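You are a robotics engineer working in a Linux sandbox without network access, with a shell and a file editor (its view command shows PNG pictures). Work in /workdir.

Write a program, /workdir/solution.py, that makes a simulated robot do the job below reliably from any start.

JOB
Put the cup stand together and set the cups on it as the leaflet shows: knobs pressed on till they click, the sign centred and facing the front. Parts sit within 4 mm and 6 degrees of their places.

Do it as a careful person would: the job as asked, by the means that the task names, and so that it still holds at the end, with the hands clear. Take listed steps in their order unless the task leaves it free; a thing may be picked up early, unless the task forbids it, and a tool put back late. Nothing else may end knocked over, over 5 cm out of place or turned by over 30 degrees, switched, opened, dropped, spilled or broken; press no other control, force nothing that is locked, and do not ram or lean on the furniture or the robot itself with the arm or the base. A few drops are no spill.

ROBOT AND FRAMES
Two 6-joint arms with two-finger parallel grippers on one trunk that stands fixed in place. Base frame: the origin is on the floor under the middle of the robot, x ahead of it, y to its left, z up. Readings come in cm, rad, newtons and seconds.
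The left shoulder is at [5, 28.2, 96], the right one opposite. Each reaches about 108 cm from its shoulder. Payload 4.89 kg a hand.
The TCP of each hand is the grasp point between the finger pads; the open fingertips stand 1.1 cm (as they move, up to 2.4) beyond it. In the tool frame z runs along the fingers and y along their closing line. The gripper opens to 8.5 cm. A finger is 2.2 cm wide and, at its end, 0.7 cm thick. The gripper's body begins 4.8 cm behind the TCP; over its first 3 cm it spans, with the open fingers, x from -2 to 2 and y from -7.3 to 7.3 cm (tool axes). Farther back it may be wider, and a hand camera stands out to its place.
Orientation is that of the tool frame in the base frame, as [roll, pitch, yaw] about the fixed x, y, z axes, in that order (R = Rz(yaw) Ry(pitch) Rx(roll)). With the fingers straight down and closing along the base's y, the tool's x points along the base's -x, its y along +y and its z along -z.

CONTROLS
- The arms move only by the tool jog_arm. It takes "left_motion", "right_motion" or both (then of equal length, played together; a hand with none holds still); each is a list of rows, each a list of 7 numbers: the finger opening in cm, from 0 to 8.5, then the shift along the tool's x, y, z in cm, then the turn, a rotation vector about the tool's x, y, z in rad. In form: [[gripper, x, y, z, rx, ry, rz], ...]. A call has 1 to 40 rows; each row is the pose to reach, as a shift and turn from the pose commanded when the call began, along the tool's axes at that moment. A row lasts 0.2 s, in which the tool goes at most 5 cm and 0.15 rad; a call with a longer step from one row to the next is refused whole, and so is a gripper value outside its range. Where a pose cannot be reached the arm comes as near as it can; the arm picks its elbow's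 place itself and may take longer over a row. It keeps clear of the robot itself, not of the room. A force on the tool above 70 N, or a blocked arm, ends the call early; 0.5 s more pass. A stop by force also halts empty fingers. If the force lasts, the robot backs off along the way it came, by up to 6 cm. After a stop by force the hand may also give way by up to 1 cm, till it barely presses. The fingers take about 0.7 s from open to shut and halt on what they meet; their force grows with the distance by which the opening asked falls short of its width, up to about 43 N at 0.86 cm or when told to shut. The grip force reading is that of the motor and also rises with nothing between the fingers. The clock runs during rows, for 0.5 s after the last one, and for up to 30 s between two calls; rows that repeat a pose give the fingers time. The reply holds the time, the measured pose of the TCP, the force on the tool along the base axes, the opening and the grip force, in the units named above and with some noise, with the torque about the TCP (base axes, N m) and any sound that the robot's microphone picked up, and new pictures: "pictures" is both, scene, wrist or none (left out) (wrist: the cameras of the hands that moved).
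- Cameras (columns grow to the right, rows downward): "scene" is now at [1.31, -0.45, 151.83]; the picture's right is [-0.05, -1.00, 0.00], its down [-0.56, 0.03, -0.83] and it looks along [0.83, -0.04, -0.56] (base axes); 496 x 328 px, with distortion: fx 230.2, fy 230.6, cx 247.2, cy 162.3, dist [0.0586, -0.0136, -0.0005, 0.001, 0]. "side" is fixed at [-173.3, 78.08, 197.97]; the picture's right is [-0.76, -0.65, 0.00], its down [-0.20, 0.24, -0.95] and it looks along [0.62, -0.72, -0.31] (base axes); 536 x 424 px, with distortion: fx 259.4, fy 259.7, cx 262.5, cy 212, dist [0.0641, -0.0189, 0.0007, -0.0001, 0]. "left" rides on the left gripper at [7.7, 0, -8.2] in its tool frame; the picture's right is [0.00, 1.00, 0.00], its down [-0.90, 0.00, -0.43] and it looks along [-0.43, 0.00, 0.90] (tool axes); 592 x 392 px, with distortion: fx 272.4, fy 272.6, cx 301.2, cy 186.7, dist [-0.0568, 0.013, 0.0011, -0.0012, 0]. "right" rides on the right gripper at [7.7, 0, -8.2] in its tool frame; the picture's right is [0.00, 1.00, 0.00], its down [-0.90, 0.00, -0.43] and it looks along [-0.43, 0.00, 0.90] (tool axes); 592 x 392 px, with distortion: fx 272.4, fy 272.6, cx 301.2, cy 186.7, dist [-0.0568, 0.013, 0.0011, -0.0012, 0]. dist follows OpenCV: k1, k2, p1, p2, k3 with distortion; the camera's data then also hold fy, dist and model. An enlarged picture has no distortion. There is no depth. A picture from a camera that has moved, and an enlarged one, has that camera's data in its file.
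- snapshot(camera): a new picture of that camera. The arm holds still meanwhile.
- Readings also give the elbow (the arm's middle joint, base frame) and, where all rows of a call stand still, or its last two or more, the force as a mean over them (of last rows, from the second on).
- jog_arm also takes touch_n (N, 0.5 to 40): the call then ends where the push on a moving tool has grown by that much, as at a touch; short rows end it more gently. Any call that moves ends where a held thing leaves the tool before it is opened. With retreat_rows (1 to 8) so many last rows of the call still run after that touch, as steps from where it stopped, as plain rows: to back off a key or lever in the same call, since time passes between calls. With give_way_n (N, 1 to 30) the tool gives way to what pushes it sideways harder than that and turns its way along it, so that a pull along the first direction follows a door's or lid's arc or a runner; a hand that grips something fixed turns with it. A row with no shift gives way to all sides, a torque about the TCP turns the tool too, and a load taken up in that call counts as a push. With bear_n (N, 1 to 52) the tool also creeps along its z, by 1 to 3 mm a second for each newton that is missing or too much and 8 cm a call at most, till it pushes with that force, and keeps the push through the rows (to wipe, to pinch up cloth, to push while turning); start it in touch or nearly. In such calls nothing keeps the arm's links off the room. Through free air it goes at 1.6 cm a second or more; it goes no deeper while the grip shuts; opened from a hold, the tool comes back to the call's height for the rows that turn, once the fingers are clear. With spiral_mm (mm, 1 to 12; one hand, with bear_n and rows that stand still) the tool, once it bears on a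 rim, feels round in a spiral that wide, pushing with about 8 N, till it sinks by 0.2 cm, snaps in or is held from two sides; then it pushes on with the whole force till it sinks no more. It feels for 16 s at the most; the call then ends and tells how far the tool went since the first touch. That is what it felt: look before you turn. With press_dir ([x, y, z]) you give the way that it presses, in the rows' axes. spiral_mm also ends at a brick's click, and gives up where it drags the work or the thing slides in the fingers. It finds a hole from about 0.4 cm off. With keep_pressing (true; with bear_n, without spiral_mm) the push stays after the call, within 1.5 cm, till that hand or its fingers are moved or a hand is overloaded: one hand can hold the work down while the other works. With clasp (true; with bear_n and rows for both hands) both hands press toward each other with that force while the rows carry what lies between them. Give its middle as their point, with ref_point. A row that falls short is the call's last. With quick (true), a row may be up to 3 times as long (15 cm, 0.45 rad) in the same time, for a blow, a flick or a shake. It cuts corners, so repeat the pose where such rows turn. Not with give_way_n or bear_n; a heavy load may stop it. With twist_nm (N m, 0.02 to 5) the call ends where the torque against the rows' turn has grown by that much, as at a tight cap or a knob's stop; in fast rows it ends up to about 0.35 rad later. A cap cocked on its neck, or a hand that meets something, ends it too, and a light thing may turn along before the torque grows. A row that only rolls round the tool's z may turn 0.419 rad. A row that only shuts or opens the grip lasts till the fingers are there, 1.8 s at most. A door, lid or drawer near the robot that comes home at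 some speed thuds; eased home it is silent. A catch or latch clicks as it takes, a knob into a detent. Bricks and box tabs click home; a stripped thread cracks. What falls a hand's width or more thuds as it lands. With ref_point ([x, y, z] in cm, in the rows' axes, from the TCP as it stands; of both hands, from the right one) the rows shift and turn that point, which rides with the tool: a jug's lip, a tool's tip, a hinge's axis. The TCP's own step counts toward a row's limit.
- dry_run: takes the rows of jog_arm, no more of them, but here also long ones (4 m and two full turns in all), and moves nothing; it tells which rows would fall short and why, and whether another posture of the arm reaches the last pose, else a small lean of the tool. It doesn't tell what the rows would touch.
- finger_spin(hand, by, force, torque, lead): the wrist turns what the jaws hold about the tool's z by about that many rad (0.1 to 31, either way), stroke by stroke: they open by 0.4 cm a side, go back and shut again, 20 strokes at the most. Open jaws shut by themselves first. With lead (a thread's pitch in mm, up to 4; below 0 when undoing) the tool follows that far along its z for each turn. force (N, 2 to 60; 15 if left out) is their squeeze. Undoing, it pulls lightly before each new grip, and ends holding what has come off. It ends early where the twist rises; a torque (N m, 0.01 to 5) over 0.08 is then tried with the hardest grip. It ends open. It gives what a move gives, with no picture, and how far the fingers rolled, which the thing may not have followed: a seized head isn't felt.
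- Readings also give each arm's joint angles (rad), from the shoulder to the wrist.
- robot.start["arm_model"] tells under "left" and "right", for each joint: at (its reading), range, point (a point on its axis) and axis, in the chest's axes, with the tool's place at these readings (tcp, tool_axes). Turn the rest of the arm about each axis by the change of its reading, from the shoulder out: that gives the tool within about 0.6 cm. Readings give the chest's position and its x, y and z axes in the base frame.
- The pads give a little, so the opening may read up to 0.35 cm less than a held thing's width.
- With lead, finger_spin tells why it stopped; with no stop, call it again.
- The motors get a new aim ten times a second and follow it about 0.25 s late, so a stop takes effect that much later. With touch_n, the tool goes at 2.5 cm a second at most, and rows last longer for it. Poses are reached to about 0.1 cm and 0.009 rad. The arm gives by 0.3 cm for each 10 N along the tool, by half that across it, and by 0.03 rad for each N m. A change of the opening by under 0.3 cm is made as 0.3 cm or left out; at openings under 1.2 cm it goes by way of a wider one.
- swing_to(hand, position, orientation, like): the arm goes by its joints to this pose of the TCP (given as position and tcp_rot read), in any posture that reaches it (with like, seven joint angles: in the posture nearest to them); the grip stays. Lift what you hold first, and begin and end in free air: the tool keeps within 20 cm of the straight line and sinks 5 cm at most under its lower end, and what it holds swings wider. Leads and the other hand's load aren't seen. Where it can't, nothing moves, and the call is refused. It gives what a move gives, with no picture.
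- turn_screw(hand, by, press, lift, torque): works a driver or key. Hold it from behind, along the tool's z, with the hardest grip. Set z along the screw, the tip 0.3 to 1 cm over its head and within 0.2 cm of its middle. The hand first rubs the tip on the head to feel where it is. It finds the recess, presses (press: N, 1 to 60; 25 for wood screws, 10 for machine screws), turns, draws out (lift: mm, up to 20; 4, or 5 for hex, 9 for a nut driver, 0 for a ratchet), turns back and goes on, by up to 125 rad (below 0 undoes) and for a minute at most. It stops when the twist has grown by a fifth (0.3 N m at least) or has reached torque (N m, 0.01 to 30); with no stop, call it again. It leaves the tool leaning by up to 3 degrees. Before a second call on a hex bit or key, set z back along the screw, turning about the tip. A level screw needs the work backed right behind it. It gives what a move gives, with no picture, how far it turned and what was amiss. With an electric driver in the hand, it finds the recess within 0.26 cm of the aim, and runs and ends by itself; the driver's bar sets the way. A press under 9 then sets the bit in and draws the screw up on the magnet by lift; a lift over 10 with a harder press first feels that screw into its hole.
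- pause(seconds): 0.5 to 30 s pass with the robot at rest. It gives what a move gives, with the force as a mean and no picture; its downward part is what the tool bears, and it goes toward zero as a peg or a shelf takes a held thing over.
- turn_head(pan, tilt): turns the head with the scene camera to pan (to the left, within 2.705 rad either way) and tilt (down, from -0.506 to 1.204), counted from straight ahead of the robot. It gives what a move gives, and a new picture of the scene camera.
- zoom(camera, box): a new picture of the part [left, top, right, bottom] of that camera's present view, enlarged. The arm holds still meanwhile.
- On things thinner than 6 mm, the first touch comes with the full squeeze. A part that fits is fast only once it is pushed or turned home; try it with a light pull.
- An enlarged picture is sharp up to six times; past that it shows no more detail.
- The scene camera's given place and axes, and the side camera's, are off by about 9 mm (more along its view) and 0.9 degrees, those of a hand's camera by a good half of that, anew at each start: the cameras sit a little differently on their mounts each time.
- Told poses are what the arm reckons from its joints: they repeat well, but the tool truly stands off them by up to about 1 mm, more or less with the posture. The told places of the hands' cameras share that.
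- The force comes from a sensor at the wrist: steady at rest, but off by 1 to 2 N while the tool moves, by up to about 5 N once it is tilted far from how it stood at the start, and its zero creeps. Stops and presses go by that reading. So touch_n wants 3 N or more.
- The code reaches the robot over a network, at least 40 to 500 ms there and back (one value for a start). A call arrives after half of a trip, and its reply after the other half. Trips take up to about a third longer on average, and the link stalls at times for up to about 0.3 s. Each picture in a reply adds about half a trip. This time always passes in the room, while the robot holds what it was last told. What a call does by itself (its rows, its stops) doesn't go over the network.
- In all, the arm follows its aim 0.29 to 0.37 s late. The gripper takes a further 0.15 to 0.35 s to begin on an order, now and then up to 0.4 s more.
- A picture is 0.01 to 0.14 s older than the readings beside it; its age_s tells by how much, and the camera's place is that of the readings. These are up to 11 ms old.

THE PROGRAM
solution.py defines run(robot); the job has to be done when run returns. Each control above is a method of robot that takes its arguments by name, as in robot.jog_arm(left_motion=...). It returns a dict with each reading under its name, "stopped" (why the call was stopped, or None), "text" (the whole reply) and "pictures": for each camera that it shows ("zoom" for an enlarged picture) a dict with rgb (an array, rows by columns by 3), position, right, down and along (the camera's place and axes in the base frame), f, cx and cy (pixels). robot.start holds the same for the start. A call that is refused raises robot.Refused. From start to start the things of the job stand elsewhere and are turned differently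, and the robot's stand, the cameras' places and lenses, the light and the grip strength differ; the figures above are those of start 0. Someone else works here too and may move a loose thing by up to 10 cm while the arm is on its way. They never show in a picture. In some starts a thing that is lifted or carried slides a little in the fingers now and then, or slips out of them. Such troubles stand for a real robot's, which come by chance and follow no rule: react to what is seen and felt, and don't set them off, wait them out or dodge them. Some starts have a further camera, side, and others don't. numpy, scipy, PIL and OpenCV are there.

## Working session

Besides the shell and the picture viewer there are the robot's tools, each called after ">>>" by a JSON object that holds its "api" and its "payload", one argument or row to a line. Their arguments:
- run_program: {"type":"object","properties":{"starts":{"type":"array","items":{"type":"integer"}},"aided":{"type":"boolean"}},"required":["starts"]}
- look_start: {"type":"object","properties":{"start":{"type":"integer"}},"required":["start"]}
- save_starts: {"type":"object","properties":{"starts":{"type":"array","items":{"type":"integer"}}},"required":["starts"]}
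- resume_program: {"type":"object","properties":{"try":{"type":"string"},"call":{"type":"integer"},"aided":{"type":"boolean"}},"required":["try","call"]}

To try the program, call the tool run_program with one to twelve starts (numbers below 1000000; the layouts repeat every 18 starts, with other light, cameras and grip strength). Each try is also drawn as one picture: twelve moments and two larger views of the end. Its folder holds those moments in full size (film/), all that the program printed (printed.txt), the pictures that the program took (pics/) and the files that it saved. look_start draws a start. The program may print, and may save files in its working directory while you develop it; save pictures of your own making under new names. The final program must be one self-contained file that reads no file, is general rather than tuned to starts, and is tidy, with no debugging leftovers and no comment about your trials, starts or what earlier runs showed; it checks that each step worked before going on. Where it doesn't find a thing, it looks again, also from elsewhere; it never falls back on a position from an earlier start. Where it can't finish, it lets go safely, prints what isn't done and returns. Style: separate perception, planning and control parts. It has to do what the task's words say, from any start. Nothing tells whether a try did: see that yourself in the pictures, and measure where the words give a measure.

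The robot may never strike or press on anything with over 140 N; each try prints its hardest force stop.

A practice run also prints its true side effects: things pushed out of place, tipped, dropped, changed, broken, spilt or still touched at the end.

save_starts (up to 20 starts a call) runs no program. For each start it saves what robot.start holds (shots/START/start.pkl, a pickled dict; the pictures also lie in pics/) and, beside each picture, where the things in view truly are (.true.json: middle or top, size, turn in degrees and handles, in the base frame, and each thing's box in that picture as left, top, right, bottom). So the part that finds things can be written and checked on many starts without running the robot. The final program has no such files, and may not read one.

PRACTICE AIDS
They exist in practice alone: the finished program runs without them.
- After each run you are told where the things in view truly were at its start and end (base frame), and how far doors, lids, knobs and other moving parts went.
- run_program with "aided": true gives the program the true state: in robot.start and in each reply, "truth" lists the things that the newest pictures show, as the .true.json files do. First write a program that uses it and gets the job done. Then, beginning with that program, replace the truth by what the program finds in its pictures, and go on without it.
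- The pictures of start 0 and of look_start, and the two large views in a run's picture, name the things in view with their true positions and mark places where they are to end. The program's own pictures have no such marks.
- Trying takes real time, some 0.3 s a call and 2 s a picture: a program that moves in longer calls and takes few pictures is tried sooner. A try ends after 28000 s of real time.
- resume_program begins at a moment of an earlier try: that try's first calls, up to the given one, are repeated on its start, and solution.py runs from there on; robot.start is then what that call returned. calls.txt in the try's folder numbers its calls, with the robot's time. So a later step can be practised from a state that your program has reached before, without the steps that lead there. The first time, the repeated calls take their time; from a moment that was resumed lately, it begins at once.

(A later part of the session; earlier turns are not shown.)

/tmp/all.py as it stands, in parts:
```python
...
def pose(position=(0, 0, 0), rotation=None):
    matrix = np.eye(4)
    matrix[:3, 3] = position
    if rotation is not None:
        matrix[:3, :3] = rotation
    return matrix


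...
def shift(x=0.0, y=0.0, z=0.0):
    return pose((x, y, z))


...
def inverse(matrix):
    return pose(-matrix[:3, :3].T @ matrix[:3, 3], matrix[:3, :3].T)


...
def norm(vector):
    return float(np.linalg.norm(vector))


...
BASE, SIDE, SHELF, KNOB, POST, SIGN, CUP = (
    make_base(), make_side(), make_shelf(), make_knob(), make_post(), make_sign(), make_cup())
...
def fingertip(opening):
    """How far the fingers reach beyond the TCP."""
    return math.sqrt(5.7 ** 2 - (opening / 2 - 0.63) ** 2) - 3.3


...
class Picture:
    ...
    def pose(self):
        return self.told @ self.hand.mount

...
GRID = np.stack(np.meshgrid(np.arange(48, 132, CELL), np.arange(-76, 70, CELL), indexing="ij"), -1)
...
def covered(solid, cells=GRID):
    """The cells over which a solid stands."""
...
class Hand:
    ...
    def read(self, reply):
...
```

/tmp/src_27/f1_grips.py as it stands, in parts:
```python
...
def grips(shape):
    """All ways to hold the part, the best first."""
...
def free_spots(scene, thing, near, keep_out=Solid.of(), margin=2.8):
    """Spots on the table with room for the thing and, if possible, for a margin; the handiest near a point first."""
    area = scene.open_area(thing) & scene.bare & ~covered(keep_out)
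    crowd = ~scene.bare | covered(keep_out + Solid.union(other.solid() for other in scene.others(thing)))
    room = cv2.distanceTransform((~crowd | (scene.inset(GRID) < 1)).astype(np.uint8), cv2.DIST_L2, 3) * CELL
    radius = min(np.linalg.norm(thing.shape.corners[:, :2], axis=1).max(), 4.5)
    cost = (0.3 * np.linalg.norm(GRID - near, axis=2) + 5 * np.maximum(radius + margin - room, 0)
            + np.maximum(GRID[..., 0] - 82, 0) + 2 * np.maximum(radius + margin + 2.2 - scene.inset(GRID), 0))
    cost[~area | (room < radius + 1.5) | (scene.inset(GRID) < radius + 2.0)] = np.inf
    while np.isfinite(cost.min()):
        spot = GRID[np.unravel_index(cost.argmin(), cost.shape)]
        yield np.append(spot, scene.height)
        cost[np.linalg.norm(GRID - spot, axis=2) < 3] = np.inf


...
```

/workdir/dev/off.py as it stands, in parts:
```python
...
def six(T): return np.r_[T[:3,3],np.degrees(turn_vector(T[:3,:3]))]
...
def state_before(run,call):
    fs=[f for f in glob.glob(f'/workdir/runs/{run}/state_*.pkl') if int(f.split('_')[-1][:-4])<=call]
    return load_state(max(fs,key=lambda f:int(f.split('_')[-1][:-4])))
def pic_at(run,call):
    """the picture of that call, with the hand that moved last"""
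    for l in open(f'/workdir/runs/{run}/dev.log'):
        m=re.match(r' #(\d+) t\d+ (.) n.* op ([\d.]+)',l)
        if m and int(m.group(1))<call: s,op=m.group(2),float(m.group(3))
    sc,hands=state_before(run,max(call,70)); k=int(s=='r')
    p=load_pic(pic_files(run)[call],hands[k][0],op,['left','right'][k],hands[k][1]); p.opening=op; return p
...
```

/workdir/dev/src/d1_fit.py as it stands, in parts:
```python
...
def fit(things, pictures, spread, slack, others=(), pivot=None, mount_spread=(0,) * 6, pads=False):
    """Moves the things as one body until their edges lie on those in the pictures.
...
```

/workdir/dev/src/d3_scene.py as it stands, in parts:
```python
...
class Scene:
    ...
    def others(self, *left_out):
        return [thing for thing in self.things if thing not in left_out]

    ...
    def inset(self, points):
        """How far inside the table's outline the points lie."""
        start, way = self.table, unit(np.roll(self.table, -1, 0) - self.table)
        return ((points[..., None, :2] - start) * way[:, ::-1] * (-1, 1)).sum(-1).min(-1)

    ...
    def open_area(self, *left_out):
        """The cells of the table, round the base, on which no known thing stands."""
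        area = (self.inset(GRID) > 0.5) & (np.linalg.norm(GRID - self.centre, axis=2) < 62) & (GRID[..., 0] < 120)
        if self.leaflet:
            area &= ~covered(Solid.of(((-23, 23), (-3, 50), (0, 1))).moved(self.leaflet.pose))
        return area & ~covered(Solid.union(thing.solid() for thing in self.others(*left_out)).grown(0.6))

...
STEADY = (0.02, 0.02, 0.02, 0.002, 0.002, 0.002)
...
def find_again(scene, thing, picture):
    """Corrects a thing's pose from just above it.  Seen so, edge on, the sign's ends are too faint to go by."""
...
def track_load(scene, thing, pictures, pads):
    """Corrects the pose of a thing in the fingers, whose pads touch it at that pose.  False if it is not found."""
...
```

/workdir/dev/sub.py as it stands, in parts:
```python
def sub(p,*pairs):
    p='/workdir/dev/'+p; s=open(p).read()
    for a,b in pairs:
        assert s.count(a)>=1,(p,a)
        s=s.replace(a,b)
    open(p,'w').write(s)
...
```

```bash
cd /workdir/dev && python - <<'E'
exec(open('sub.py').read())
sub('src/f1_grips.py',
('''    cost = (0.3 * np.linalg.norm(GRID - near, axis=2) + 5 * np.maximum(radius + margin - room, 0)
            + np.maximum(GRID[..., 0] - 82, 0) + 2 * np.maximum(radius + margin + 2.2 - scene.inset(GRID), 0))
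    cost[~area | (room < radius + 1.5) | (scene.inset(GRID) < radius + 2.0)] = np.inf
''','''    cost = (0.3 * np.linalg.norm(GRID - near, axis=2) + 5 * np.maximum(radius + margin - room, 0)
            + np.maximum(GRID[..., 0] - 82, 0) + 2 * np.maximum(radius + margin + 2.2 - inset, 0) + 0.6 * np.maximum(10 - inset, 0))
    cost[~area | (room < radius + 1.5) | (inset < radius + 2.0)] = np.inf
'''),
('''    area = scene.open_area(thing) & scene.bare & ~covered(keep_out)
''','''    area, inset = scene.open_area(thing) & scene.bare & ~covered(keep_out), scene.inset(GRID)
'''),
('(~crowd | (scene.inset(GRID) < 1))','(~crowd | (inset < 1))'))
E
cat t_low.py; ./mk.sh
cat > /tmp/t206.py <<'E'
exec(open('/workdir/dev/off.py').read())
run='027_start206'
sc,_=state_before(run,190); p=pic_at(run,216)
sh=[t for t in sc.things if t.shape is SHELF and abs(t.pose[1,3]-17.5)<1][0]
print(six(sh.pose)); t0=time.time(); print(find_again(sc,sh,p),six(sh.pose),time.time()-t0, fit([sh],[p],STEADY,.1,sc.others(sh)).support)
sc,_=state_before(run,190); p=pic_at(run,190)
sh=[t for t in sc.things if t.shape is SHELF and abs(t.pose[1,3]-17.5)<1][0]
g=[g for g in grips(SHELF) if abs(g.pose[0,3]+2)<.01 and g.pose[2,2]<-.999]
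for q in g:
    sh.pose=p.tool@inverse(q.pose); a=sh.pose; t0=time.time()
    print(track_load(sc,sh,[p],p.tool@shift(z=fingertip(5.6)-.6)),six(inverse(a)@sh.pose),time.time()-t0,fit([sh],[p],STEADY,.1,sc.others(sh)).support)
E
python /tmp/t206.py
```

```text
exec(open('/workdir/dev/off.py').read())
import os
RUNS=[f"025_start{k}" for k in range(182,188)]+[f"024_start{k}" for k in range(170,182)]
if len(sys.argv)>2: RUNS=[r for r in RUNS if r[-3:] in sys.argv[2:]] if sys.argv[2] not in 'ab' else RUNS[sys.argv[2]=='b'::2]
def draw(im,th,col):
    for P,h in zip(th.solid().poses,th.solid().halves):
        c=cv2.convexHull(px(Solid(P[None],h[None]).corners())); cv2.fillConvexPoly(im,c,col)
def px(p): return np.round(np.c_[(62-p[:,1])*4,(112-p[:,0])*4]).astype(np.int32)
def carry(sc,t,depth):
    a=t.hand.arm; body=gripper(t.grip.width)+t.thing.shape.solid.moved(inverse(t.grip.pose))
    s,g=shift(z=lift_out(t.thing))@t.start@t.grip.pose,shift(z=depth+HOVER)@t.goal@t.grip.pose
    t0=time.time()
    r=a.route(s,g,body,sc.obstacles(t.thing),2,sc.hazard)
    if r is None: return None,None,0,0
    h=np.array([body.moved(p).corners()[:,2].min()-sc.height for p in r])
    return np.array(r)[:,:3,3],h,min(a.clearance(p,body,sc.obstacles(t.thing)) for p in r[:-2] or r),time.time()-t0
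ims=[]; stats=collections.defaultdict(list)
for run in RUNS:
    f=min(glob.glob(f'/workdir/runs/{run}/state_*.pkl'),key=lambda f:int(f.split('_')[-1][:-4])); sc,_=load_state(f)
    t0=time.time(); g=plan_site(sc,ARMS); way=in_the_way(sc,g); im=np.full((230,520,3),255,np.uint8)
    im[:]=200; cv2.fillConvexPoly(im,px(sc.table),(255,255,255))
    cv2.polylines(im,[cv2.convexHull(px(apply(g,BASE.corners)))],True,(160,120,60))
    for th in sc.things: draw(im,th,{KNOB:(0,0,0),CUP:(0,170,0),RACK:(190,190,230),HOLDER:(190,190,230),BASE:(230,200,150)}.get(th.shape,(150,90,40)))
    later=sc.foreseen(g,sc.steps[2][-1]); out=[]
    def note(kind,t,depth,col):
        p,h,gap,dt=carry(sc,t,depth)
        if p is None: out.append(kind+'NOROUTE'); return
        risk=(np.maximum(1-sc.inset(p)/(5+2*np.sqrt(np.maximum(h,0))),0)*np.r_[0,np.linalg.norm(np.diff(p,axis=0),axis=1)]).sum(); stats[kind].append((h.max(),risk,len(h),gap,dt)); out.append(f'{kind}{risk:.0f}/{h.max():.0f}')
        if col:
            for a,b,z in zip(px(p),px(p)[1:],h[1:]): cv2.line(im,tuple(map(int,a)),tuple(map(int,b)),col if z<7.5 else (255,0,0),1)
            cv2.circle(im,tuple(map(int,px(p)[-1])),4,col,1)
    for th in sorted(sc.loose(sc.steps[2][-1]),key=lambda t:t.pose[0,3]):
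        if not(th in way or taking_cost(later,ARMS,th,th.pose)>6): continue
        t1=time.time(); t=plan_parking(sc,ARMS,th,swept(sc.base,g),later); stats['tpark'].append((time.time()-t1,)*5)
        if not t: out.append('NOPARK'); continue
        note('p',t,0,(0,0,255)); th.pose=t.goal
    sc.base.pose=g
    for seat in sc.seats if sys.argv[1]=='all' else []:
        t=plan_seat(sc,ARMS,seat,sc.loose(seat))
        if not t:
            t=min(filter(None,[plan_stopover(sc,ARMS,x,seat) for x in sc.loose(seat)]),key=lambda t:t.cost,default=None)
            if not t: out.append(seat.name+' NONE'); continue
            t.thing.pose=t.goal; out.append('STOP'); t=plan_transfer(sc,ARMS,sc.loose(seat),g@seat.pose,seat.depth)
        note(seat.shape.name[:3],t,seat.depth,(0,160,200) if seat.shape in (KNOB,SIGN) else None)
        t.thing.pose=t.goal; seat.part=t.thing
    cv2.putText(im,run[-3:],(5,20),0,.6,(0,0,0)); ims.append(im)
    print(run[-3:],g[:2,3].round(0),' '.join(out),round(time.time()-t0),'s',flush=True)
for k,v in stats.items(): v=np.array(v); print(k,len(v),'top,risk,rows,gap,time: mean',v.mean(0),'max',v.max(0),'min gap',v[:,3].min().round(2))
sheet(ims,3,f'/tmp/low_{sys.argv[2] if len(sys.argv)>2 else ""}.png')
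2762 solution.py
[79.78 17.52 73.03  0.    0.    0.61]
True [72.63 17.45 73.03  0.    0.    0.7 ] 0.4651620388031006 0.9875311720698254
True [-6.77 -0.01 -0.03 -0.    0.34  0.26] 0.836620569229126 0.9305555555555557
True [ 2.76  0.01 -0.03 -0.   -0.44  0.26] 0.8767144680023193 0.9074074074074076
```

>>> {"api": "run_program", "payload": {
  "starts": [206,209,212,215,216,218,220,221,222,223,224,225]
}}

```text
start 206: the program ran to its end; ended at 1480 s after 552 calls; force stops 0; side effects: none; picture: runs/028_start206/film.png
truly, at the start (base frame, cm): cup stand base middle [86.9, -1.3, 74.0], turned -88.0 degrees; stepped side middle [86.5, -20.7, 80.6], turned -89.0 degrees; sign post middle [73.5, -20.9, 83.0], turned -89.0 degrees; stepped side middle [86.6, -26.3, 80.6], turned -89.0 degrees; sign post middle [73.6, -26.5, 83.0], turned -89.0 degrees; stand shelf middle [79.8, 17.5, 73.6], turned 1.0 degrees; green sipping cup middle [75.5, -34.6, 74.6], turned 161.0 degrees; green sipping cup middle [82.4, -44.0, 74.6], turned -161.0 degrees; stand shelf middle [79.8, 25.7, 73.6], turned 0.0 degrees; white sipping cup middle [84.7, -36.9, 74.6], turned -180.0 degrees; white sipping cup middle [98.3, -44.7, 74.6], turned 126.0 degrees; stand shelf middle [78.0, 36.0, 73.6], turned -180.0 degrees; red sipping cup middle [95.8, -36.4, 74.6], turned -176.0 degrees; red sipping cup middle [74.8, -45.7, 74.6], turned 174.0 degrees; cup sign middle [65.4, -33.0, 76.3], turned -82.0 degrees; black knob middle [71.1, 6.7, 74.0], turned -119.0 degrees
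truly, at the end (base frame, cm): cup stand base middle [80.1, -2.8, 74.0], turned -87.0 degrees; stepped side middle [78.1, 7.1, 80.3], turned -87.0 degrees; sign post middle [89.2, 7.7, 82.9], turned -87.0 degrees; stepped side middle [79.1, -12.9, 80.3], turned -87.0 degrees; sign post middle [90.3, -12.3, 82.9], turned -87.0 degrees; stand shelf middle [78.7, -2.8, 81.3], turned -87.0 degrees; green sipping cup middle [72.9, -7.2, 79.6], turned 164.0 degrees; green sipping cup middle [72.4, 0.7, 79.6], turned -144.0 degrees; stand shelf middle [84.6, -2.6, 84.8], turned -87.0 degrees; white sipping cup middle [78.5, 1.2, 83.1], turned 154.0 degrees; white sipping cup middle [78.8, -6.8, 83.1], turned 142.0 degrees; stand shelf middle [72.6, -3.2, 77.8], turned 93.0 degrees; red sipping cup middle [84.4, 1.5, 86.6], turned -165.0 degrees; red sipping cup middle [84.8, -6.5, 86.6], turned -149.0 degrees; cup sign middle [89.8, -2.5, 92.9], turned -87.0 degrees; black knob middle [85.1, -12.5, 86.4], turned -129.0 degrees
calls 552 real 1730 setbacks []

start 209: the program ran to its end; ended at 1352 s after 579 calls; force stops 0; side effects: none; picture: runs/028_start209/film.png
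truly, at the start (base frame, cm): cup stand base middle [83.4, -1.6, 74.0], turned -94.0 degrees; stepped side middle [85.8, -21.3, 80.6], turned -89.0 degrees; sign post middle [72.8, -21.6, 83.0], turned -89.0 degrees; stepped side middle [85.9, -26.9, 80.6], turned -89.0 degrees; sign post middle [72.9, -27.2, 83.0], turned -89.0 degrees; stand shelf middle [79.3, 18.1, 73.6], turned -1.0 degrees; green sipping cup middle [73.6, -34.4, 74.6], turned -169.0 degrees; green sipping cup middle [83.6, -43.5, 74.6], turned -74.0 degrees; stand shelf middle [77.5, 26.1, 73.6], turned 3.0 degrees; white sipping cup middle [81.1, -34.9, 74.6], turned -172.0 degrees; white sipping cup middle [101.3, -32.9, 74.6], turned -157.0 degrees; stand shelf middle [86.9, 38.8, 73.6], turned -8.0 degrees; red sipping cup middle [92.8, -35.7, 74.6], turned 151.0 degrees; red sipping cup middle [73.6, -44.4, 74.6], turned 50.0 degrees; cup sign middle [65.0, -35.2, 76.3], turned -95.0 degrees; black knob middle [64.2, 11.0, 74.0], turned -95.0 degrees
truly, at the end (base frame, cm): cup stand base middle [81.6, -1.9, 74.0], turned -93.0 degrees; stepped side middle [80.7, 8.2, 80.3], turned -93.0 degrees; sign post middle [91.8, 7.6, 82.9], turned -93.0 degrees; stepped side middle [79.6, -11.8, 80.3], turned -93.0 degrees; sign post middle [90.8, -12.3, 82.9], turned 87.0 degrees; stand shelf middle [74.1, -1.5, 77.8], turned -93.0 degrees; green sipping cup middle [73.9, -5.4, 79.6], turned -127.0 degrees; green sipping cup middle [74.3, 2.5, 79.6], turned -64.0 degrees; stand shelf middle [86.1, -2.1, 84.8], turned -93.0 degrees; white sipping cup middle [80.3, 2.2, 83.1], turned -177.0 degrees; white sipping cup middle [79.9, -5.8, 83.1], turned -144.0 degrees; stand shelf middle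 [80.1, -1.7, 81.3], turned -93.0 degrees; red sipping cup middle [85.9, -6.0, 86.6], turned 119.0 degrees; red sipping cup middle [86.3, 1.9, 86.6], turned 90.0 degrees; cup sign middle [91.3, -2.4, 92.9], turned -93.0 degrees; black knob middle [86.7, 7.9, 86.4], turned -77.0 degrees
calls 579 real 1604 setbacks ['#175 retry shelf']

start 212: the program ran to its end; ended at 2095 s after 894 calls; force stops 0; side effects: none; picture: runs/028_start212/film.png
truly, at the start (base frame, cm): cup stand base middle [94.7, 2.1, 74.0], turned -86.0 degrees; stepped side middle [93.8, -17.2, 80.6], turned -93.0 degrees; sign post middle [80.8, -16.6, 83.0], turned -93.0 degrees; stepped side middle [93.5, -22.8, 80.6], turned -93.0 degrees; sign post middle [80.5, -22.2, 83.0], turned -93.0 degrees; stand shelf middle [83.1, 21.9, 73.6], turned -3.0 degrees; green sipping cup middle [77.1, -29.8, 74.6], turned 177.0 degrees; green sipping cup middle [86.5, -39.2, 74.6], turned 163.0 degrees; stand shelf middle [85.2, 31.6, 73.6], turned 1.0 degrees; white sipping cup middle [88.6, -31.4, 74.6], turned 179.0 degrees; white sipping cup middle [97.1, -40.4, 74.6], turned -166.0 degrees; stand shelf middle [92.5, 42.3, 73.6], turned -13.0 degrees; red sipping cup middle [97.5, -30.6, 74.6], turned -171.0 degrees; red sipping cup middle [77.6, -39.5, 74.6], turned 161.0 degrees; cup sign middle [70.6, -30.9, 76.3], turned -88.0 degrees; black knob middle [79.1, 6.0, 74.0], turned -90.0 degrees
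truly, at the end (base frame, cm): cup stand base middle [81.3, 2.1, 74.0], turned -92.0 degrees; stepped side middle [80.1, 12.1, 80.3], turned -92.0 degrees; sign post middle [91.3, 11.8, 82.9], turned -92.0 degrees; stepped side middle [79.5, -7.9, 80.3], turned -92.0 degrees; sign post middle [90.7, -8.2, 82.9], turned 88.0 degrees; stand shelf middle [79.8, 2.1, 81.3], turned -92.0 degrees; green sipping cup middle [73.9, 6.2, 79.6], turned 176.0 degrees; green sipping cup middle [73.7, -1.7, 79.6], turned 168.0 degrees; stand shelf middle [73.8, 2.2, 77.8], turned -92.0 degrees; white sipping cup middle [79.7, -1.9, 83.1], turned 163.0 degrees; white sipping cup middle [79.9, 6.2, 83.1], turned -167.0 degrees; stand shelf middle [85.9, 1.9, 84.8], turned -92.0 degrees; red sipping cup middle [85.7, -2.1, 86.6], turned 125.0 degrees; red sipping cup middle [85.9, 5.8, 86.6], turned -168.0 degrees; cup sign middle [91.0, 1.9, 92.9], turned -92.0 degrees; black knob middle [86.1, 11.9, 86.4], turned -25.0 degrees
calls 894 real 2421 setbacks ['#227 retry shelf', '#238 retry shelf', '#392 stopped in row 12 (left hand): the force on the tool changed by as much as was asked; the comma', '#583 the post cannot be set down']

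start 215: the program ran to its end; ended at 1533 s after 599 calls; force stops 0; side effects: none; picture: runs/028_start215/film.png
truly, at the start (base frame, cm): cup stand base middle [85.4, -2.3, 74.0], turned -84.0 degrees; stepped side middle [86.4, -22.2, 80.6], turned -90.0 degrees; sign post middle [73.4, -22.3, 83.0], turned -90.0 degrees; stepped side middle [86.4, -27.8, 80.6], turned -90.0 degrees; sign post middle [73.4, -27.9, 83.0], turned -90.0 degrees; stand shelf middle [79.8, 17.0, 73.6], turned 0.0 degrees; green sipping cup middle [74.4, -36.6, 74.6], turned 173.0 degrees; green sipping cup middle [84.5, -43.2, 74.6], turned 175.0 degrees; stand shelf middle [83.5, 26.7, 73.6], turned -1.0 degrees; white sipping cup middle [82.9, -36.2, 74.6], turned 176.0 degrees; white sipping cup middle [98.6, -45.2, 74.6], turned 177.0 degrees; stand shelf middle [83.8, 37.6, 73.6], turned -4.0 degrees; red sipping cup middle [96.2, -36.0, 74.6], turned 142.0 degrees; red sipping cup middle [72.8, -44.1, 74.6], turned -173.0 degrees; cup sign middle [65.2, -35.7, 76.3], turned -92.0 degrees; black knob middle [67.7, 9.2, 74.0], turned -103.0 degrees
truly, at the end (base frame, cm): cup stand base middle [79.8, -3.8, 74.0], turned -90.0 degrees; stepped side middle [78.4, 6.2, 80.3], turned -90.0 degrees; sign post middle [89.5, 6.2, 82.9], turned 90.0 degrees; stepped side middle [78.4, -13.8, 80.3], turned -90.0 degrees; sign post middle [89.6, -13.8, 82.9], turned -90.0 degrees; stand shelf middle [72.4, -3.8, 77.8], turned -90.0 degrees; green sipping cup middle [72.3, -7.9, 79.6], turned 174.0 degrees; green sipping cup middle [72.3, 0.1, 79.6], turned -174.0 degrees; stand shelf middle [84.4, -3.8, 84.8], turned -90.0 degrees; white sipping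 cup middle [78.4, 0.3, 83.1], turned -143.0 degrees; white sipping cup middle [78.4, -7.8, 83.1], turned -168.0 degrees; stand shelf middle [78.4, -3.8, 81.3], turned -90.0 degrees; red sipping cup middle [84.4, 0.2, 86.6], turned 145.0 degrees; red sipping cup middle [84.4, -7.8, 86.6], turned 164.0 degrees; cup sign middle [89.6, -3.9, 92.9], turned -90.0 degrees; black knob middle [84.4, 6.2, 86.4], turned -86.0 degrees
calls 599 real 1764 setbacks ['#191 retry shelf', '#198 retry shelf', '#250 the knob is not where it was']

start 216: the program ran to its end; ended at 1442 s after 566 calls; force stops 0; side effects: none; picture: runs/028_start216/film.png
truly, at the start (base frame, cm): cup stand base middle [84.8, -3.0, 74.0], turned -96.0 degrees; stepped side middle [87.8, -22.4, 80.6], turned -86.0 degrees; sign post middle [74.8, -23.4, 83.0], turned -86.0 degrees; stepped side middle [88.2, -28.0, 80.6], turned -86.0 degrees; sign post middle [75.3, -29.0, 83.0], turned -86.0 degrees; stand shelf middle [77.2, 17.2, 73.6], turned -1.0 degrees; green sipping cup middle [72.4, -36.9, 74.6], turned -6.0 degrees; green sipping cup middle [83.9, -46.9, 74.6], turned -179.0 degrees; stand shelf middle [81.9, 27.2, 73.6], turned -4.0 degrees; white sipping cup middle [82.4, -36.6, 74.6], turned -169.0 degrees; white sipping cup middle [100.6, -43.2, 74.6], turned -2.0 degrees; stand shelf middle [75.7, 37.8, 73.6], turned -10.0 degrees; red sipping cup middle [92.7, -36.1, 74.6], turned -179.0 degrees; red sipping cup middle [75.5, -45.8, 74.6], turned 163.0 degrees; cup sign middle [64.4, -35.0, 76.3], turned -85.0 degrees; black knob middle [63.3, 6.9, 74.0], turned -104.0 degrees
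truly, at the end (base frame, cm): cup stand base middle [78.2, -2.8, 74.0], turned -89.0 degrees; stepped side middle [76.5, 7.2, 80.3], turned -89.0 degrees; sign post middle [88.1, -12.6, 82.9], turned -89.0 degrees; stepped side middle [77.0, -12.8, 80.3], turned -89.0 degrees; sign post middle [87.7, 7.4, 82.9], turned 91.0 degrees; stand shelf middle [70.7, -3.0, 77.8], turned -89.0 degrees; green sipping cup middle [70.8, -6.9, 79.6], turned -6.0 degrees; green sipping cup middle [70.5, 1.1, 79.6], turned -164.0 degrees; stand shelf middle [82.7, -2.7, 84.8], turned -89.0 degrees; white sipping cup middle [76.6, 1.2, 83.1], turned -168.0 degrees; white sipping cup middle [76.8, -6.8, 83.1], turned 45.0 degrees; stand shelf middle [76.7, -2.9, 81.3], turned -88.0 degrees; red sipping cup middle [82.8, -6.7, 86.6], turned -165.0 degrees; red sipping cup middle [82.6, 1.3, 86.6], turned 178.0 degrees; cup sign middle [87.9, -2.6, 92.9], turned -89.0 degrees; black knob middle [77.0, -12.8, 82.9], turned -113.0 degrees
calls 566 real 1773 setbacks []

start 218: the program ran to its end; ended at 1376 s after 579 calls; force stops 0; side effects: none; picture: runs/028_start218/film.png
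truly, at the start (base frame, cm): cup stand base middle [87.3, -13.7, 74.0], turned -92.0 degrees; stepped side middle [90.2, -32.1, 80.6], turned -89.0 degrees; sign post middle [77.2, -32.3, 83.0], turned -89.0 degrees; stepped side middle [90.3, -37.7, 80.6], turned -89.0 degrees; sign post middle [77.3, -37.9, 83.0], turned -89.0 degrees; stand shelf middle [84.4, 6.0, 73.6], turned -178.0 degrees; green sipping cup middle [74.8, -45.5, 74.6], turned -180.0 degrees; green sipping cup middle [83.2, -54.5, 74.6], turned 10.0 degrees; stand shelf middle [80.5, 15.1, 73.6], turned -5.0 degrees; white sipping cup middle [84.2, -46.1, 74.6], turned 159.0 degrees; white sipping cup middle [99.5, -46.0, 74.6], turned 168.0 degrees; stand shelf middle [93.1, 29.6, 73.6], turned 176.0 degrees; red sipping cup middle [91.8, -45.5, 74.6], turned -180.0 degrees; red sipping cup middle [74.8, -53.5, 74.6], turned -180.0 degrees; cup sign middle [67.4, -44.5, 76.3], turned -94.0 degrees; black knob middle [62.7, -1.9, 74.0], turned -102.0 degrees
truly, at the end (base frame, cm): cup stand base middle [79.5, -13.7, 74.0], turned -85.0 degrees; stepped side middle [77.1, -3.8, 80.3], turned -85.0 degrees; sign post middle [88.3, -2.9, 82.9], turned 95.0 degrees; stepped side middle [78.9, -23.8, 80.3], turned -85.0 degrees; sign post middle [90.0, -22.8, 82.9], turned -85.0 degrees; stand shelf middle [78.0, -13.8, 81.3], turned -85.0 degrees; green sipping cup middle [72.4, -18.3, 79.6], turned -146.0 degrees; green sipping cup middle [71.6, -10.4, 79.6], turned 32.0 degrees; stand shelf middle [84.0, -13.3, 84.8], turned 95.0 degrees; white sipping cup middle [77.6, -9.7, 83.1], turned -170.0 degrees; white sipping cup middle [78.4, -17.7, 83.1], turned -159.0 degrees; stand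 shelf middle [72.0, -14.4, 77.8], turned 95.0 degrees; red sipping cup middle [83.6, -9.4, 86.6], turned -157.0 degrees; red sipping cup middle [84.2, -17.3, 86.6], turned -141.0 degrees; cup sign middle [89.1, -12.8, 92.9], turned -85.0 degrees; black knob middle [78.9, -23.8, 82.9], turned -124.0 degrees
calls 579 real 1667 setbacks ['#377 the sign is not seen to sit well']

start 220: the program ran to its end; ended at 1411 s after 612 calls; force stops 0; side effects: none; picture: runs/028_start220/film.png
truly, at the start (base frame, cm): cup stand base middle [87.7, -2.8, 74.0], turned -82.0 degrees; stepped side middle [87.3, -22.4, 80.6], turned -90.0 degrees; sign post middle [74.3, -22.4, 83.0], turned -90.0 degrees; stepped side middle [87.3, -28.0, 80.6], turned -90.0 degrees; sign post middle [74.3, -28.0, 83.0], turned -90.0 degrees; stand shelf middle [78.4, 18.3, 73.6], turned 1.0 degrees; green sipping cup middle [74.5, -36.2, 74.6], turned 171.0 degrees; green sipping cup middle [82.3, -44.7, 74.6], turned 136.0 degrees; stand shelf middle [87.5, 30.3, 73.6], turned 11.0 degrees; white sipping cup middle [84.0, -35.5, 74.6], turned 179.0 degrees; white sipping cup middle [101.5, -42.6, 74.6], turned -164.0 degrees; stand shelf middle [75.3, 40.1, 73.6], turned 0.0 degrees; red sipping cup middle [92.8, -36.5, 74.6], turned -159.0 degrees; red sipping cup middle [73.8, -44.8, 74.6], turned -179.0 degrees; cup sign middle [66.3, -33.6, 76.3], turned -83.0 degrees; black knob middle [70.2, 8.1, 74.0], turned -72.0 degrees
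truly, at the end (base frame, cm): cup stand base middle [78.3, -2.7, 74.0], turned -87.0 degrees; stepped side middle [76.4, 7.2, 80.3], turned -87.0 degrees; sign post middle [87.5, 7.7, 82.9], turned 93.0 degrees; stepped side middle [77.3, -12.8, 80.3], turned -87.0 degrees; sign post middle [88.4, -12.3, 82.9], turned -88.0 degrees; stand shelf middle [76.8, -2.8, 81.3], turned -87.0 degrees; green sipping cup middle [71.0, -7.0, 79.6], turned -173.0 degrees; green sipping cup middle [70.5, 1.0, 79.6], turned 153.0 degrees; stand shelf middle [82.8, -2.5, 84.8], turned -88.0 degrees; white sipping cup middle [76.6, 1.3, 83.1], turned -133.0 degrees; white sipping cup middle [77.0, -6.7, 83.1], turned -117.0 degrees; stand shelf middle [70.8, -3.0, 77.8], turned -88.0 degrees; red sipping cup middle [83.0, -6.5, 86.6], turned -156.0 degrees; red sipping cup middle [82.7, 1.4, 86.6], turned -160.0 degrees; cup sign middle [88.0, -2.1, 92.9], turned -87.0 degrees; black knob middle [82.4, 7.5, 86.4], turned -63.0 degrees
calls 612 real 1744 setbacks []

start 221: the program ran to its end; ended at 1694 s after 619 calls; force stops 0; side effects: none; picture: runs/028_start221/film.png
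truly, at the start (base frame, cm): cup stand base middle [94.4, -12.6, 74.0], turned -91.0 degrees; stepped side middle [91.8, -32.1, 80.6], turned -93.0 degrees; sign post middle [78.8, -31.5, 83.0], turned -93.0 degrees; stepped side middle [91.6, -37.7, 80.6], turned -93.0 degrees; sign post middle [78.6, -37.1, 83.0], turned -93.0 degrees; stand shelf middle [82.0, 6.9, 73.6], turned -180.0 degrees; green sipping cup middle [81.0, -46.2, 74.6], turned 179.0 degrees; green sipping cup middle [87.5, -55.1, 74.6], turned 174.0 degrees; stand shelf middle [82.7, 15.5, 73.6], turned -4.0 degrees; white sipping cup middle [87.9, -46.7, 74.6], turned -172.0 degrees; white sipping cup middle [98.5, -54.4, 74.6], turned -54.0 degrees; stand shelf middle [85.9, 27.6, 73.6], turned 13.0 degrees; red sipping cup middle [96.3, -47.0, 74.6], turned -179.0 degrees; red sipping cup middle [78.9, -53.5, 74.6], turned -170.0 degrees; cup sign middle [69.8, -44.7, 76.3], turned -95.0 degrees; black knob middle [72.6, 0.9, 74.0], turned -83.0 degrees
truly, at the end (base frame, cm): cup stand base middle [81.7, -12.5, 74.0], turned -89.0 degrees; stepped side middle [80.0, -2.6, 80.3], turned -89.0 degrees; sign post middle [91.6, -22.4, 82.9], turned -89.0 degrees; stepped side middle [80.4, -22.6, 80.3], turned -89.0 degrees; sign post middle [91.2, -2.4, 82.9], turned 91.0 degrees; stand shelf middle [80.2, -12.5, 81.3], turned -89.0 degrees; green sipping cup middle [74.2, -8.7, 79.6], turned -165.0 degrees; green sipping cup middle [74.2, -16.7, 79.6], turned -170.0 degrees; stand shelf middle [86.2, -12.4, 84.8], turned 91.0 degrees; white sipping cup middle [80.2, -8.6, 83.1], turned -131.0 degrees; white sipping cup middle [80.4, -16.6, 83.1], turned -36.0 degrees; stand shelf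 middle [74.2, -12.7, 77.8], turned 91.0 degrees; red sipping cup middle [86.1, -8.5, 86.6], turned -163.0 degrees; red sipping cup middle [86.3, -16.5, 86.6], turned -109.0 degrees; cup sign middle [91.4, -12.4, 92.9], turned -89.0 degrees; black knob middle [74.0, -2.7, 79.4], turned -65.0 degrees
calls 619 real 1996 setbacks ['#254 the knob is not where it was']

start 222: the program ran to its end; ended at 1515 s after 608 calls; force stops 0; side effects: none; picture: runs/028_start222/film.png
truly, at the start (base frame, cm): cup stand base middle [87.4, -3.2, 74.0], turned -98.0 degrees; stepped side middle [87.3, -22.4, 80.6], turned -90.0 degrees; sign post middle [74.3, -22.4, 83.0], turned -90.0 degrees; stepped side middle [87.3, -28.0, 80.6], turned -90.0 degrees; sign post middle [74.3, -28.0, 83.0], turned -90.0 degrees; stand shelf middle [80.4, 17.6, 73.6], turned -3.0 degrees; green sipping cup middle [75.3, -36.1, 74.6], turned 171.0 degrees; green sipping cup middle [83.4, -44.1, 74.6], turned 173.0 degrees; stand shelf middle [80.7, 29.2, 73.6], turned 0.0 degrees; white sipping cup middle [82.6, -36.0, 74.6], turned -173.0 degrees; white sipping cup middle [102.3, -41.2, 74.6], turned 35.0 degrees; stand shelf middle [75.8, 39.3, 73.6], turned -6.0 degrees; red sipping cup middle [93.1, -35.6, 74.6], turned -178.0 degrees; red sipping cup middle [74.8, -46.6, 74.6], turned 177.0 degrees; cup sign middle [67.0, -33.9, 76.3], turned -93.0 degrees; black knob middle [70.3, 9.2, 74.0], turned -54.0 degrees
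truly, at the end (base frame, cm): cup stand base middle [79.6, -3.2, 74.0], turned -91.0 degrees; stepped side middle [78.3, 6.8, 80.3], turned -91.0 degrees; sign post middle [89.4, 6.6, 82.9], turned 89.0 degrees; stepped side middle [78.0, -13.2, 80.3], turned -91.0 degrees; sign post middle [89.1, -13.4, 82.9], turned 89.0 degrees; stand shelf middle [78.1, -3.3, 81.3], turned -91.0 degrees; green sipping cup middle [72.0, -7.1, 79.6], turned 168.0 degrees; green sipping cup middle [72.1, 0.9, 79.6], turned -173.0 degrees; stand shelf middle [84.1, -3.3, 84.8], turned -91.0 degrees; white sipping cup middle [78.1, 0.7, 83.1], turned -143.0 degrees; white sipping cup middle [78.1, -7.2, 83.1], turned 77.0 degrees; stand shelf middle [72.1, -3.1, 77.8], turned -91.0 degrees; red sipping cup middle [84.0, -7.3, 86.6], turned -179.0 degrees; red sipping cup middle [84.1, 0.8, 86.6], turned -164.0 degrees; cup sign middle [89.3, -3.3, 92.9], turned -91.0 degrees; black knob middle [78.0, -13.2, 82.9], turned -151.0 degrees
calls 608 real 1806 setbacks []

start 223: the program ran to its end; ended at 2971 s after 1026 calls; force stops 0; side effects: none; picture: runs/028_start223/film.png
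truly, at the start (base frame, cm): cup stand base middle [88.0, -6.5, 74.0], turned -91.0 degrees; stepped side middle [96.3, -27.2, 80.6], turned -96.0 degrees; sign post middle [83.4, -25.9, 83.0], turned -96.0 degrees; stepped side middle [95.8, -32.8, 80.6], turned -96.0 degrees; sign post middle [82.8, -31.4, 83.0], turned -96.0 degrees; stand shelf middle [84.8, 12.0, 73.6], turned 0.0 degrees; green sipping cup middle [81.3, -41.1, 74.6], turned -179.0 degrees; green sipping cup middle [87.9, -48.8, 74.6], turned 158.0 degrees; stand shelf middle [86.5, 21.5, 73.6], turned -176.0 degrees; white sipping cup middle [88.3, -40.5, 74.6], turned -180.0 degrees; white sipping cup middle [103.2, -48.8, 74.6], turned 17.0 degrees; stand shelf middle [79.4, 32.5, 73.6], turned 6.0 degrees; red sipping cup middle [103.1, -40.7, 74.6], turned 169.0 degrees; red sipping cup middle [79.9, -48.4, 74.6], turned 178.0 degrees; cup sign middle [72.0, -36.0, 76.3], turned -91.0 degrees; black knob middle [68.5, 7.2, 74.0], turned -109.0 degrees
truly, at the end (base frame, cm): cup stand base middle [82.3, -7.8, 74.0], turned -90.0 degrees; stepped side middle [80.8, 2.2, 80.3], turned -90.0 degrees; sign post middle [67.7, -25.1, 87.0], turned -125.0 degrees; stepped side middle [80.9, -17.7, 80.3], turned -90.0 degrees; sign post middle [82.2, 12.9, 82.5], turned -104.0 degrees; stand shelf middle [80.8, -7.7, 81.3], turned -89.0 degrees; green sipping cup middle [80.5, -42.3, 74.6], turned 173.0 degrees; green sipping cup middle [87.9, -48.8, 74.6], turned 158.0 degrees; stand shelf middle [86.8, -7.8, 84.8], turned 91.0 degrees; white sipping cup middle [88.3, -40.5, 74.6], turned -180.0 degrees; white sipping cup middle [103.2, -48.8, 74.6], turned 17.0 degrees; stand shelf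 middle [74.9, -7.7, 77.8], turned -90.0 degrees; red sipping cup middle [103.0, -40.9, 74.6], turned 169.0 degrees; red sipping cup middle [79.9, -48.4, 74.6], turned 178.0 degrees; cup sign middle [68.9, -42.6, 76.3], turned -78.0 degrees; black knob middle [80.8, 2.2, 82.9], turned -93.0 degrees
 many setbacks")
                                                             ^^^^^^^^^^^^^^^^^^^^^^^^^^^^^^^^^^^^^^^
RuntimeError: too many setbacks

calls 1026 real 3333 setbacks ['#346 stopped in row 3 (right hand): the force on the tool changed by as much as was asked; the comma', '#480 the post cannot be set down', '#597 a post was not found', '#704 a post was not found', '#812 a post was not found', '#919 a post was not found', '#1026 a post was not found']

start 224: the program ran to its end; ended at 1529 s after 639 calls; force stops 0; side effects: none; picture: runs/028_start224/film.png
truly, at the start (base frame, cm): cup stand base middle [86.9, -1.3, 74.0], turned -88.0 degrees; stepped side middle [86.5, -20.7, 80.6], turned -89.0 degrees; sign post middle [73.5, -20.9, 83.0], turned -89.0 degrees; stepped side middle [86.6, -26.3, 80.6], turned -89.0 degrees; sign post middle [73.6, -26.5, 83.0], turned -89.0 degrees; stand shelf middle [79.8, 17.5, 73.6], turned 1.0 degrees; green sipping cup middle [75.5, -34.6, 74.6], turned 161.0 degrees; green sipping cup middle [82.4, -44.0, 74.6], turned -161.0 degrees; stand shelf middle [79.8, 25.7, 73.6], turned 0.0 degrees; white sipping cup middle [84.7, -36.9, 74.6], turned -180.0 degrees; white sipping cup middle [98.3, -44.7, 74.6], turned 126.0 degrees; stand shelf middle [78.0, 36.0, 73.6], turned -180.0 degrees; red sipping cup middle [95.8, -36.4, 74.6], turned -176.0 degrees; red sipping cup middle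 [74.8, -45.7, 74.6], turned 174.0 degrees; cup sign middle [65.4, -33.0, 76.3], turned -82.0 degrees; black knob middle [71.1, 6.7, 74.0], turned -119.0 degrees
truly, at the end (base frame, cm): cup stand base middle [80.2, -2.7, 74.0], turned -87.0 degrees; stepped side middle [78.2, 7.3, 80.3], turned -87.0 degrees; sign post middle [89.4, 7.8, 82.9], turned -87.0 degrees; stepped side middle [79.1, -12.7, 80.3], turned -87.0 degrees; sign post middle [90.4, -12.2, 82.9], turned -87.0 degrees; stand shelf middle [78.7, -2.7, 81.3], turned -87.0 degrees; green sipping cup middle [72.5, 0.9, 79.6], turned 175.0 degrees; green sipping cup middle [72.9, -6.9, 79.6], turned -141.0 degrees; stand shelf middle [84.7, -2.5, 84.8], turned -88.0 degrees; white sipping cup middle [78.5, 1.3, 83.1], turned 157.0 degrees; white sipping cup middle [78.9, -6.6, 83.1], turned 131.0 degrees; stand shelf middle [72.7, -3.0, 77.8], turned 92.0 degrees; red sipping cup middle [84.8, -6.4, 86.6], turned -153.0 degrees; red sipping cup middle [84.5, 1.6, 86.6], turned -174.0 degrees; cup sign middle [89.9, -2.3, 92.9], turned -87.0 degrees; black knob middle [84.2, 7.6, 86.4], turned -106.0 degrees
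calls 639 real 1782 setbacks ['#262 the knob is not where it was', '#323 the knob has left the fingers']

start 225: the program ran to its end; ended at 1596 s after 665 calls; force stops 0; side effects: none; picture: runs/028_start225/film.png
truly, at the start (base frame, cm): cup stand base middle [87.9, -2.0, 74.0], turned -5.0 degrees; stepped side middle [86.8, -23.0, 80.6], turned -92.0 degrees; sign post middle [73.8, -22.5, 83.0], turned -92.0 degrees; stepped side middle [86.6, -28.6, 80.6], turned -92.0 degrees; sign post middle [73.7, -28.1, 83.0], turned -92.0 degrees; stand shelf middle [86.3, 17.9, 73.6], turned 180.0 degrees; green sipping cup middle [70.8, -36.7, 74.6], turned -178.0 degrees; green sipping cup middle [83.1, -42.4, 74.6], turned -168.0 degrees; stand shelf middle [80.5, 26.0, 73.6], turned 4.0 degrees; white sipping cup middle [83.3, -35.5, 74.6], turned -180.0 degrees; white sipping cup middle [100.1, -44.8, 74.6], turned -160.0 degrees; stand shelf middle [76.7, 38.6, 73.6], turned 9.0 degrees; red sipping cup middle [93.9, -37.5, 74.6], turned 178.0 degrees; red sipping cup middle [72.5, -46.5, 74.6], turned 179.0 degrees; cup sign middle [63.8, -33.6, 76.3], turned -93.0 degrees; black knob middle [63.6, 14.7, 74.0], turned -47.0 degrees
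truly, at the end (base frame, cm): cup stand base middle [83.9, -3.5, 74.0], turned -11.0 degrees; stepped side middle [93.4, -7.0, 80.3], turned -11.0 degrees; sign post middle [95.6, 4.0, 82.9], turned -11.0 degrees; stepped side middle [73.8, -3.0, 80.3], turned -11.0 degrees; sign post middle [75.9, 8.0, 82.9], turned 169.0 degrees; stand shelf middle [83.6, -5.0, 81.3], turned 169.0 degrees; green sipping cup middle [86.2, -11.8, 79.6], turned -86.0 degrees; green sipping cup middle [78.5, -10.2, 79.6], turned -80.0 degrees; stand shelf middle [84.8, 0.8, 84.8], turned -11.0 degrees; white sipping cup middle [79.7, -4.2, 83.1], turned -41.0 degrees; white sipping cup middle [87.5, -5.8, 83.1], turned -78.0 degrees; stand shelf middle [82.4, -10.9, 77.8], turned -11.0 degrees; red sipping cup middle [80.8, 1.6, 86.6], turned -102.0 degrees; red sipping cup middle [88.7, 0.0, 86.6], turned -112.0 degrees; cup sign middle [85.7, 6.0, 93.0], turned -11.0 degrees; black knob middle [75.0, 2.9, 86.4], turned -34.0 degrees
calls 665 real 1827 setbacks ['#127 the side is not seen to sit well', '#190 the side is not seen to sit well']
```

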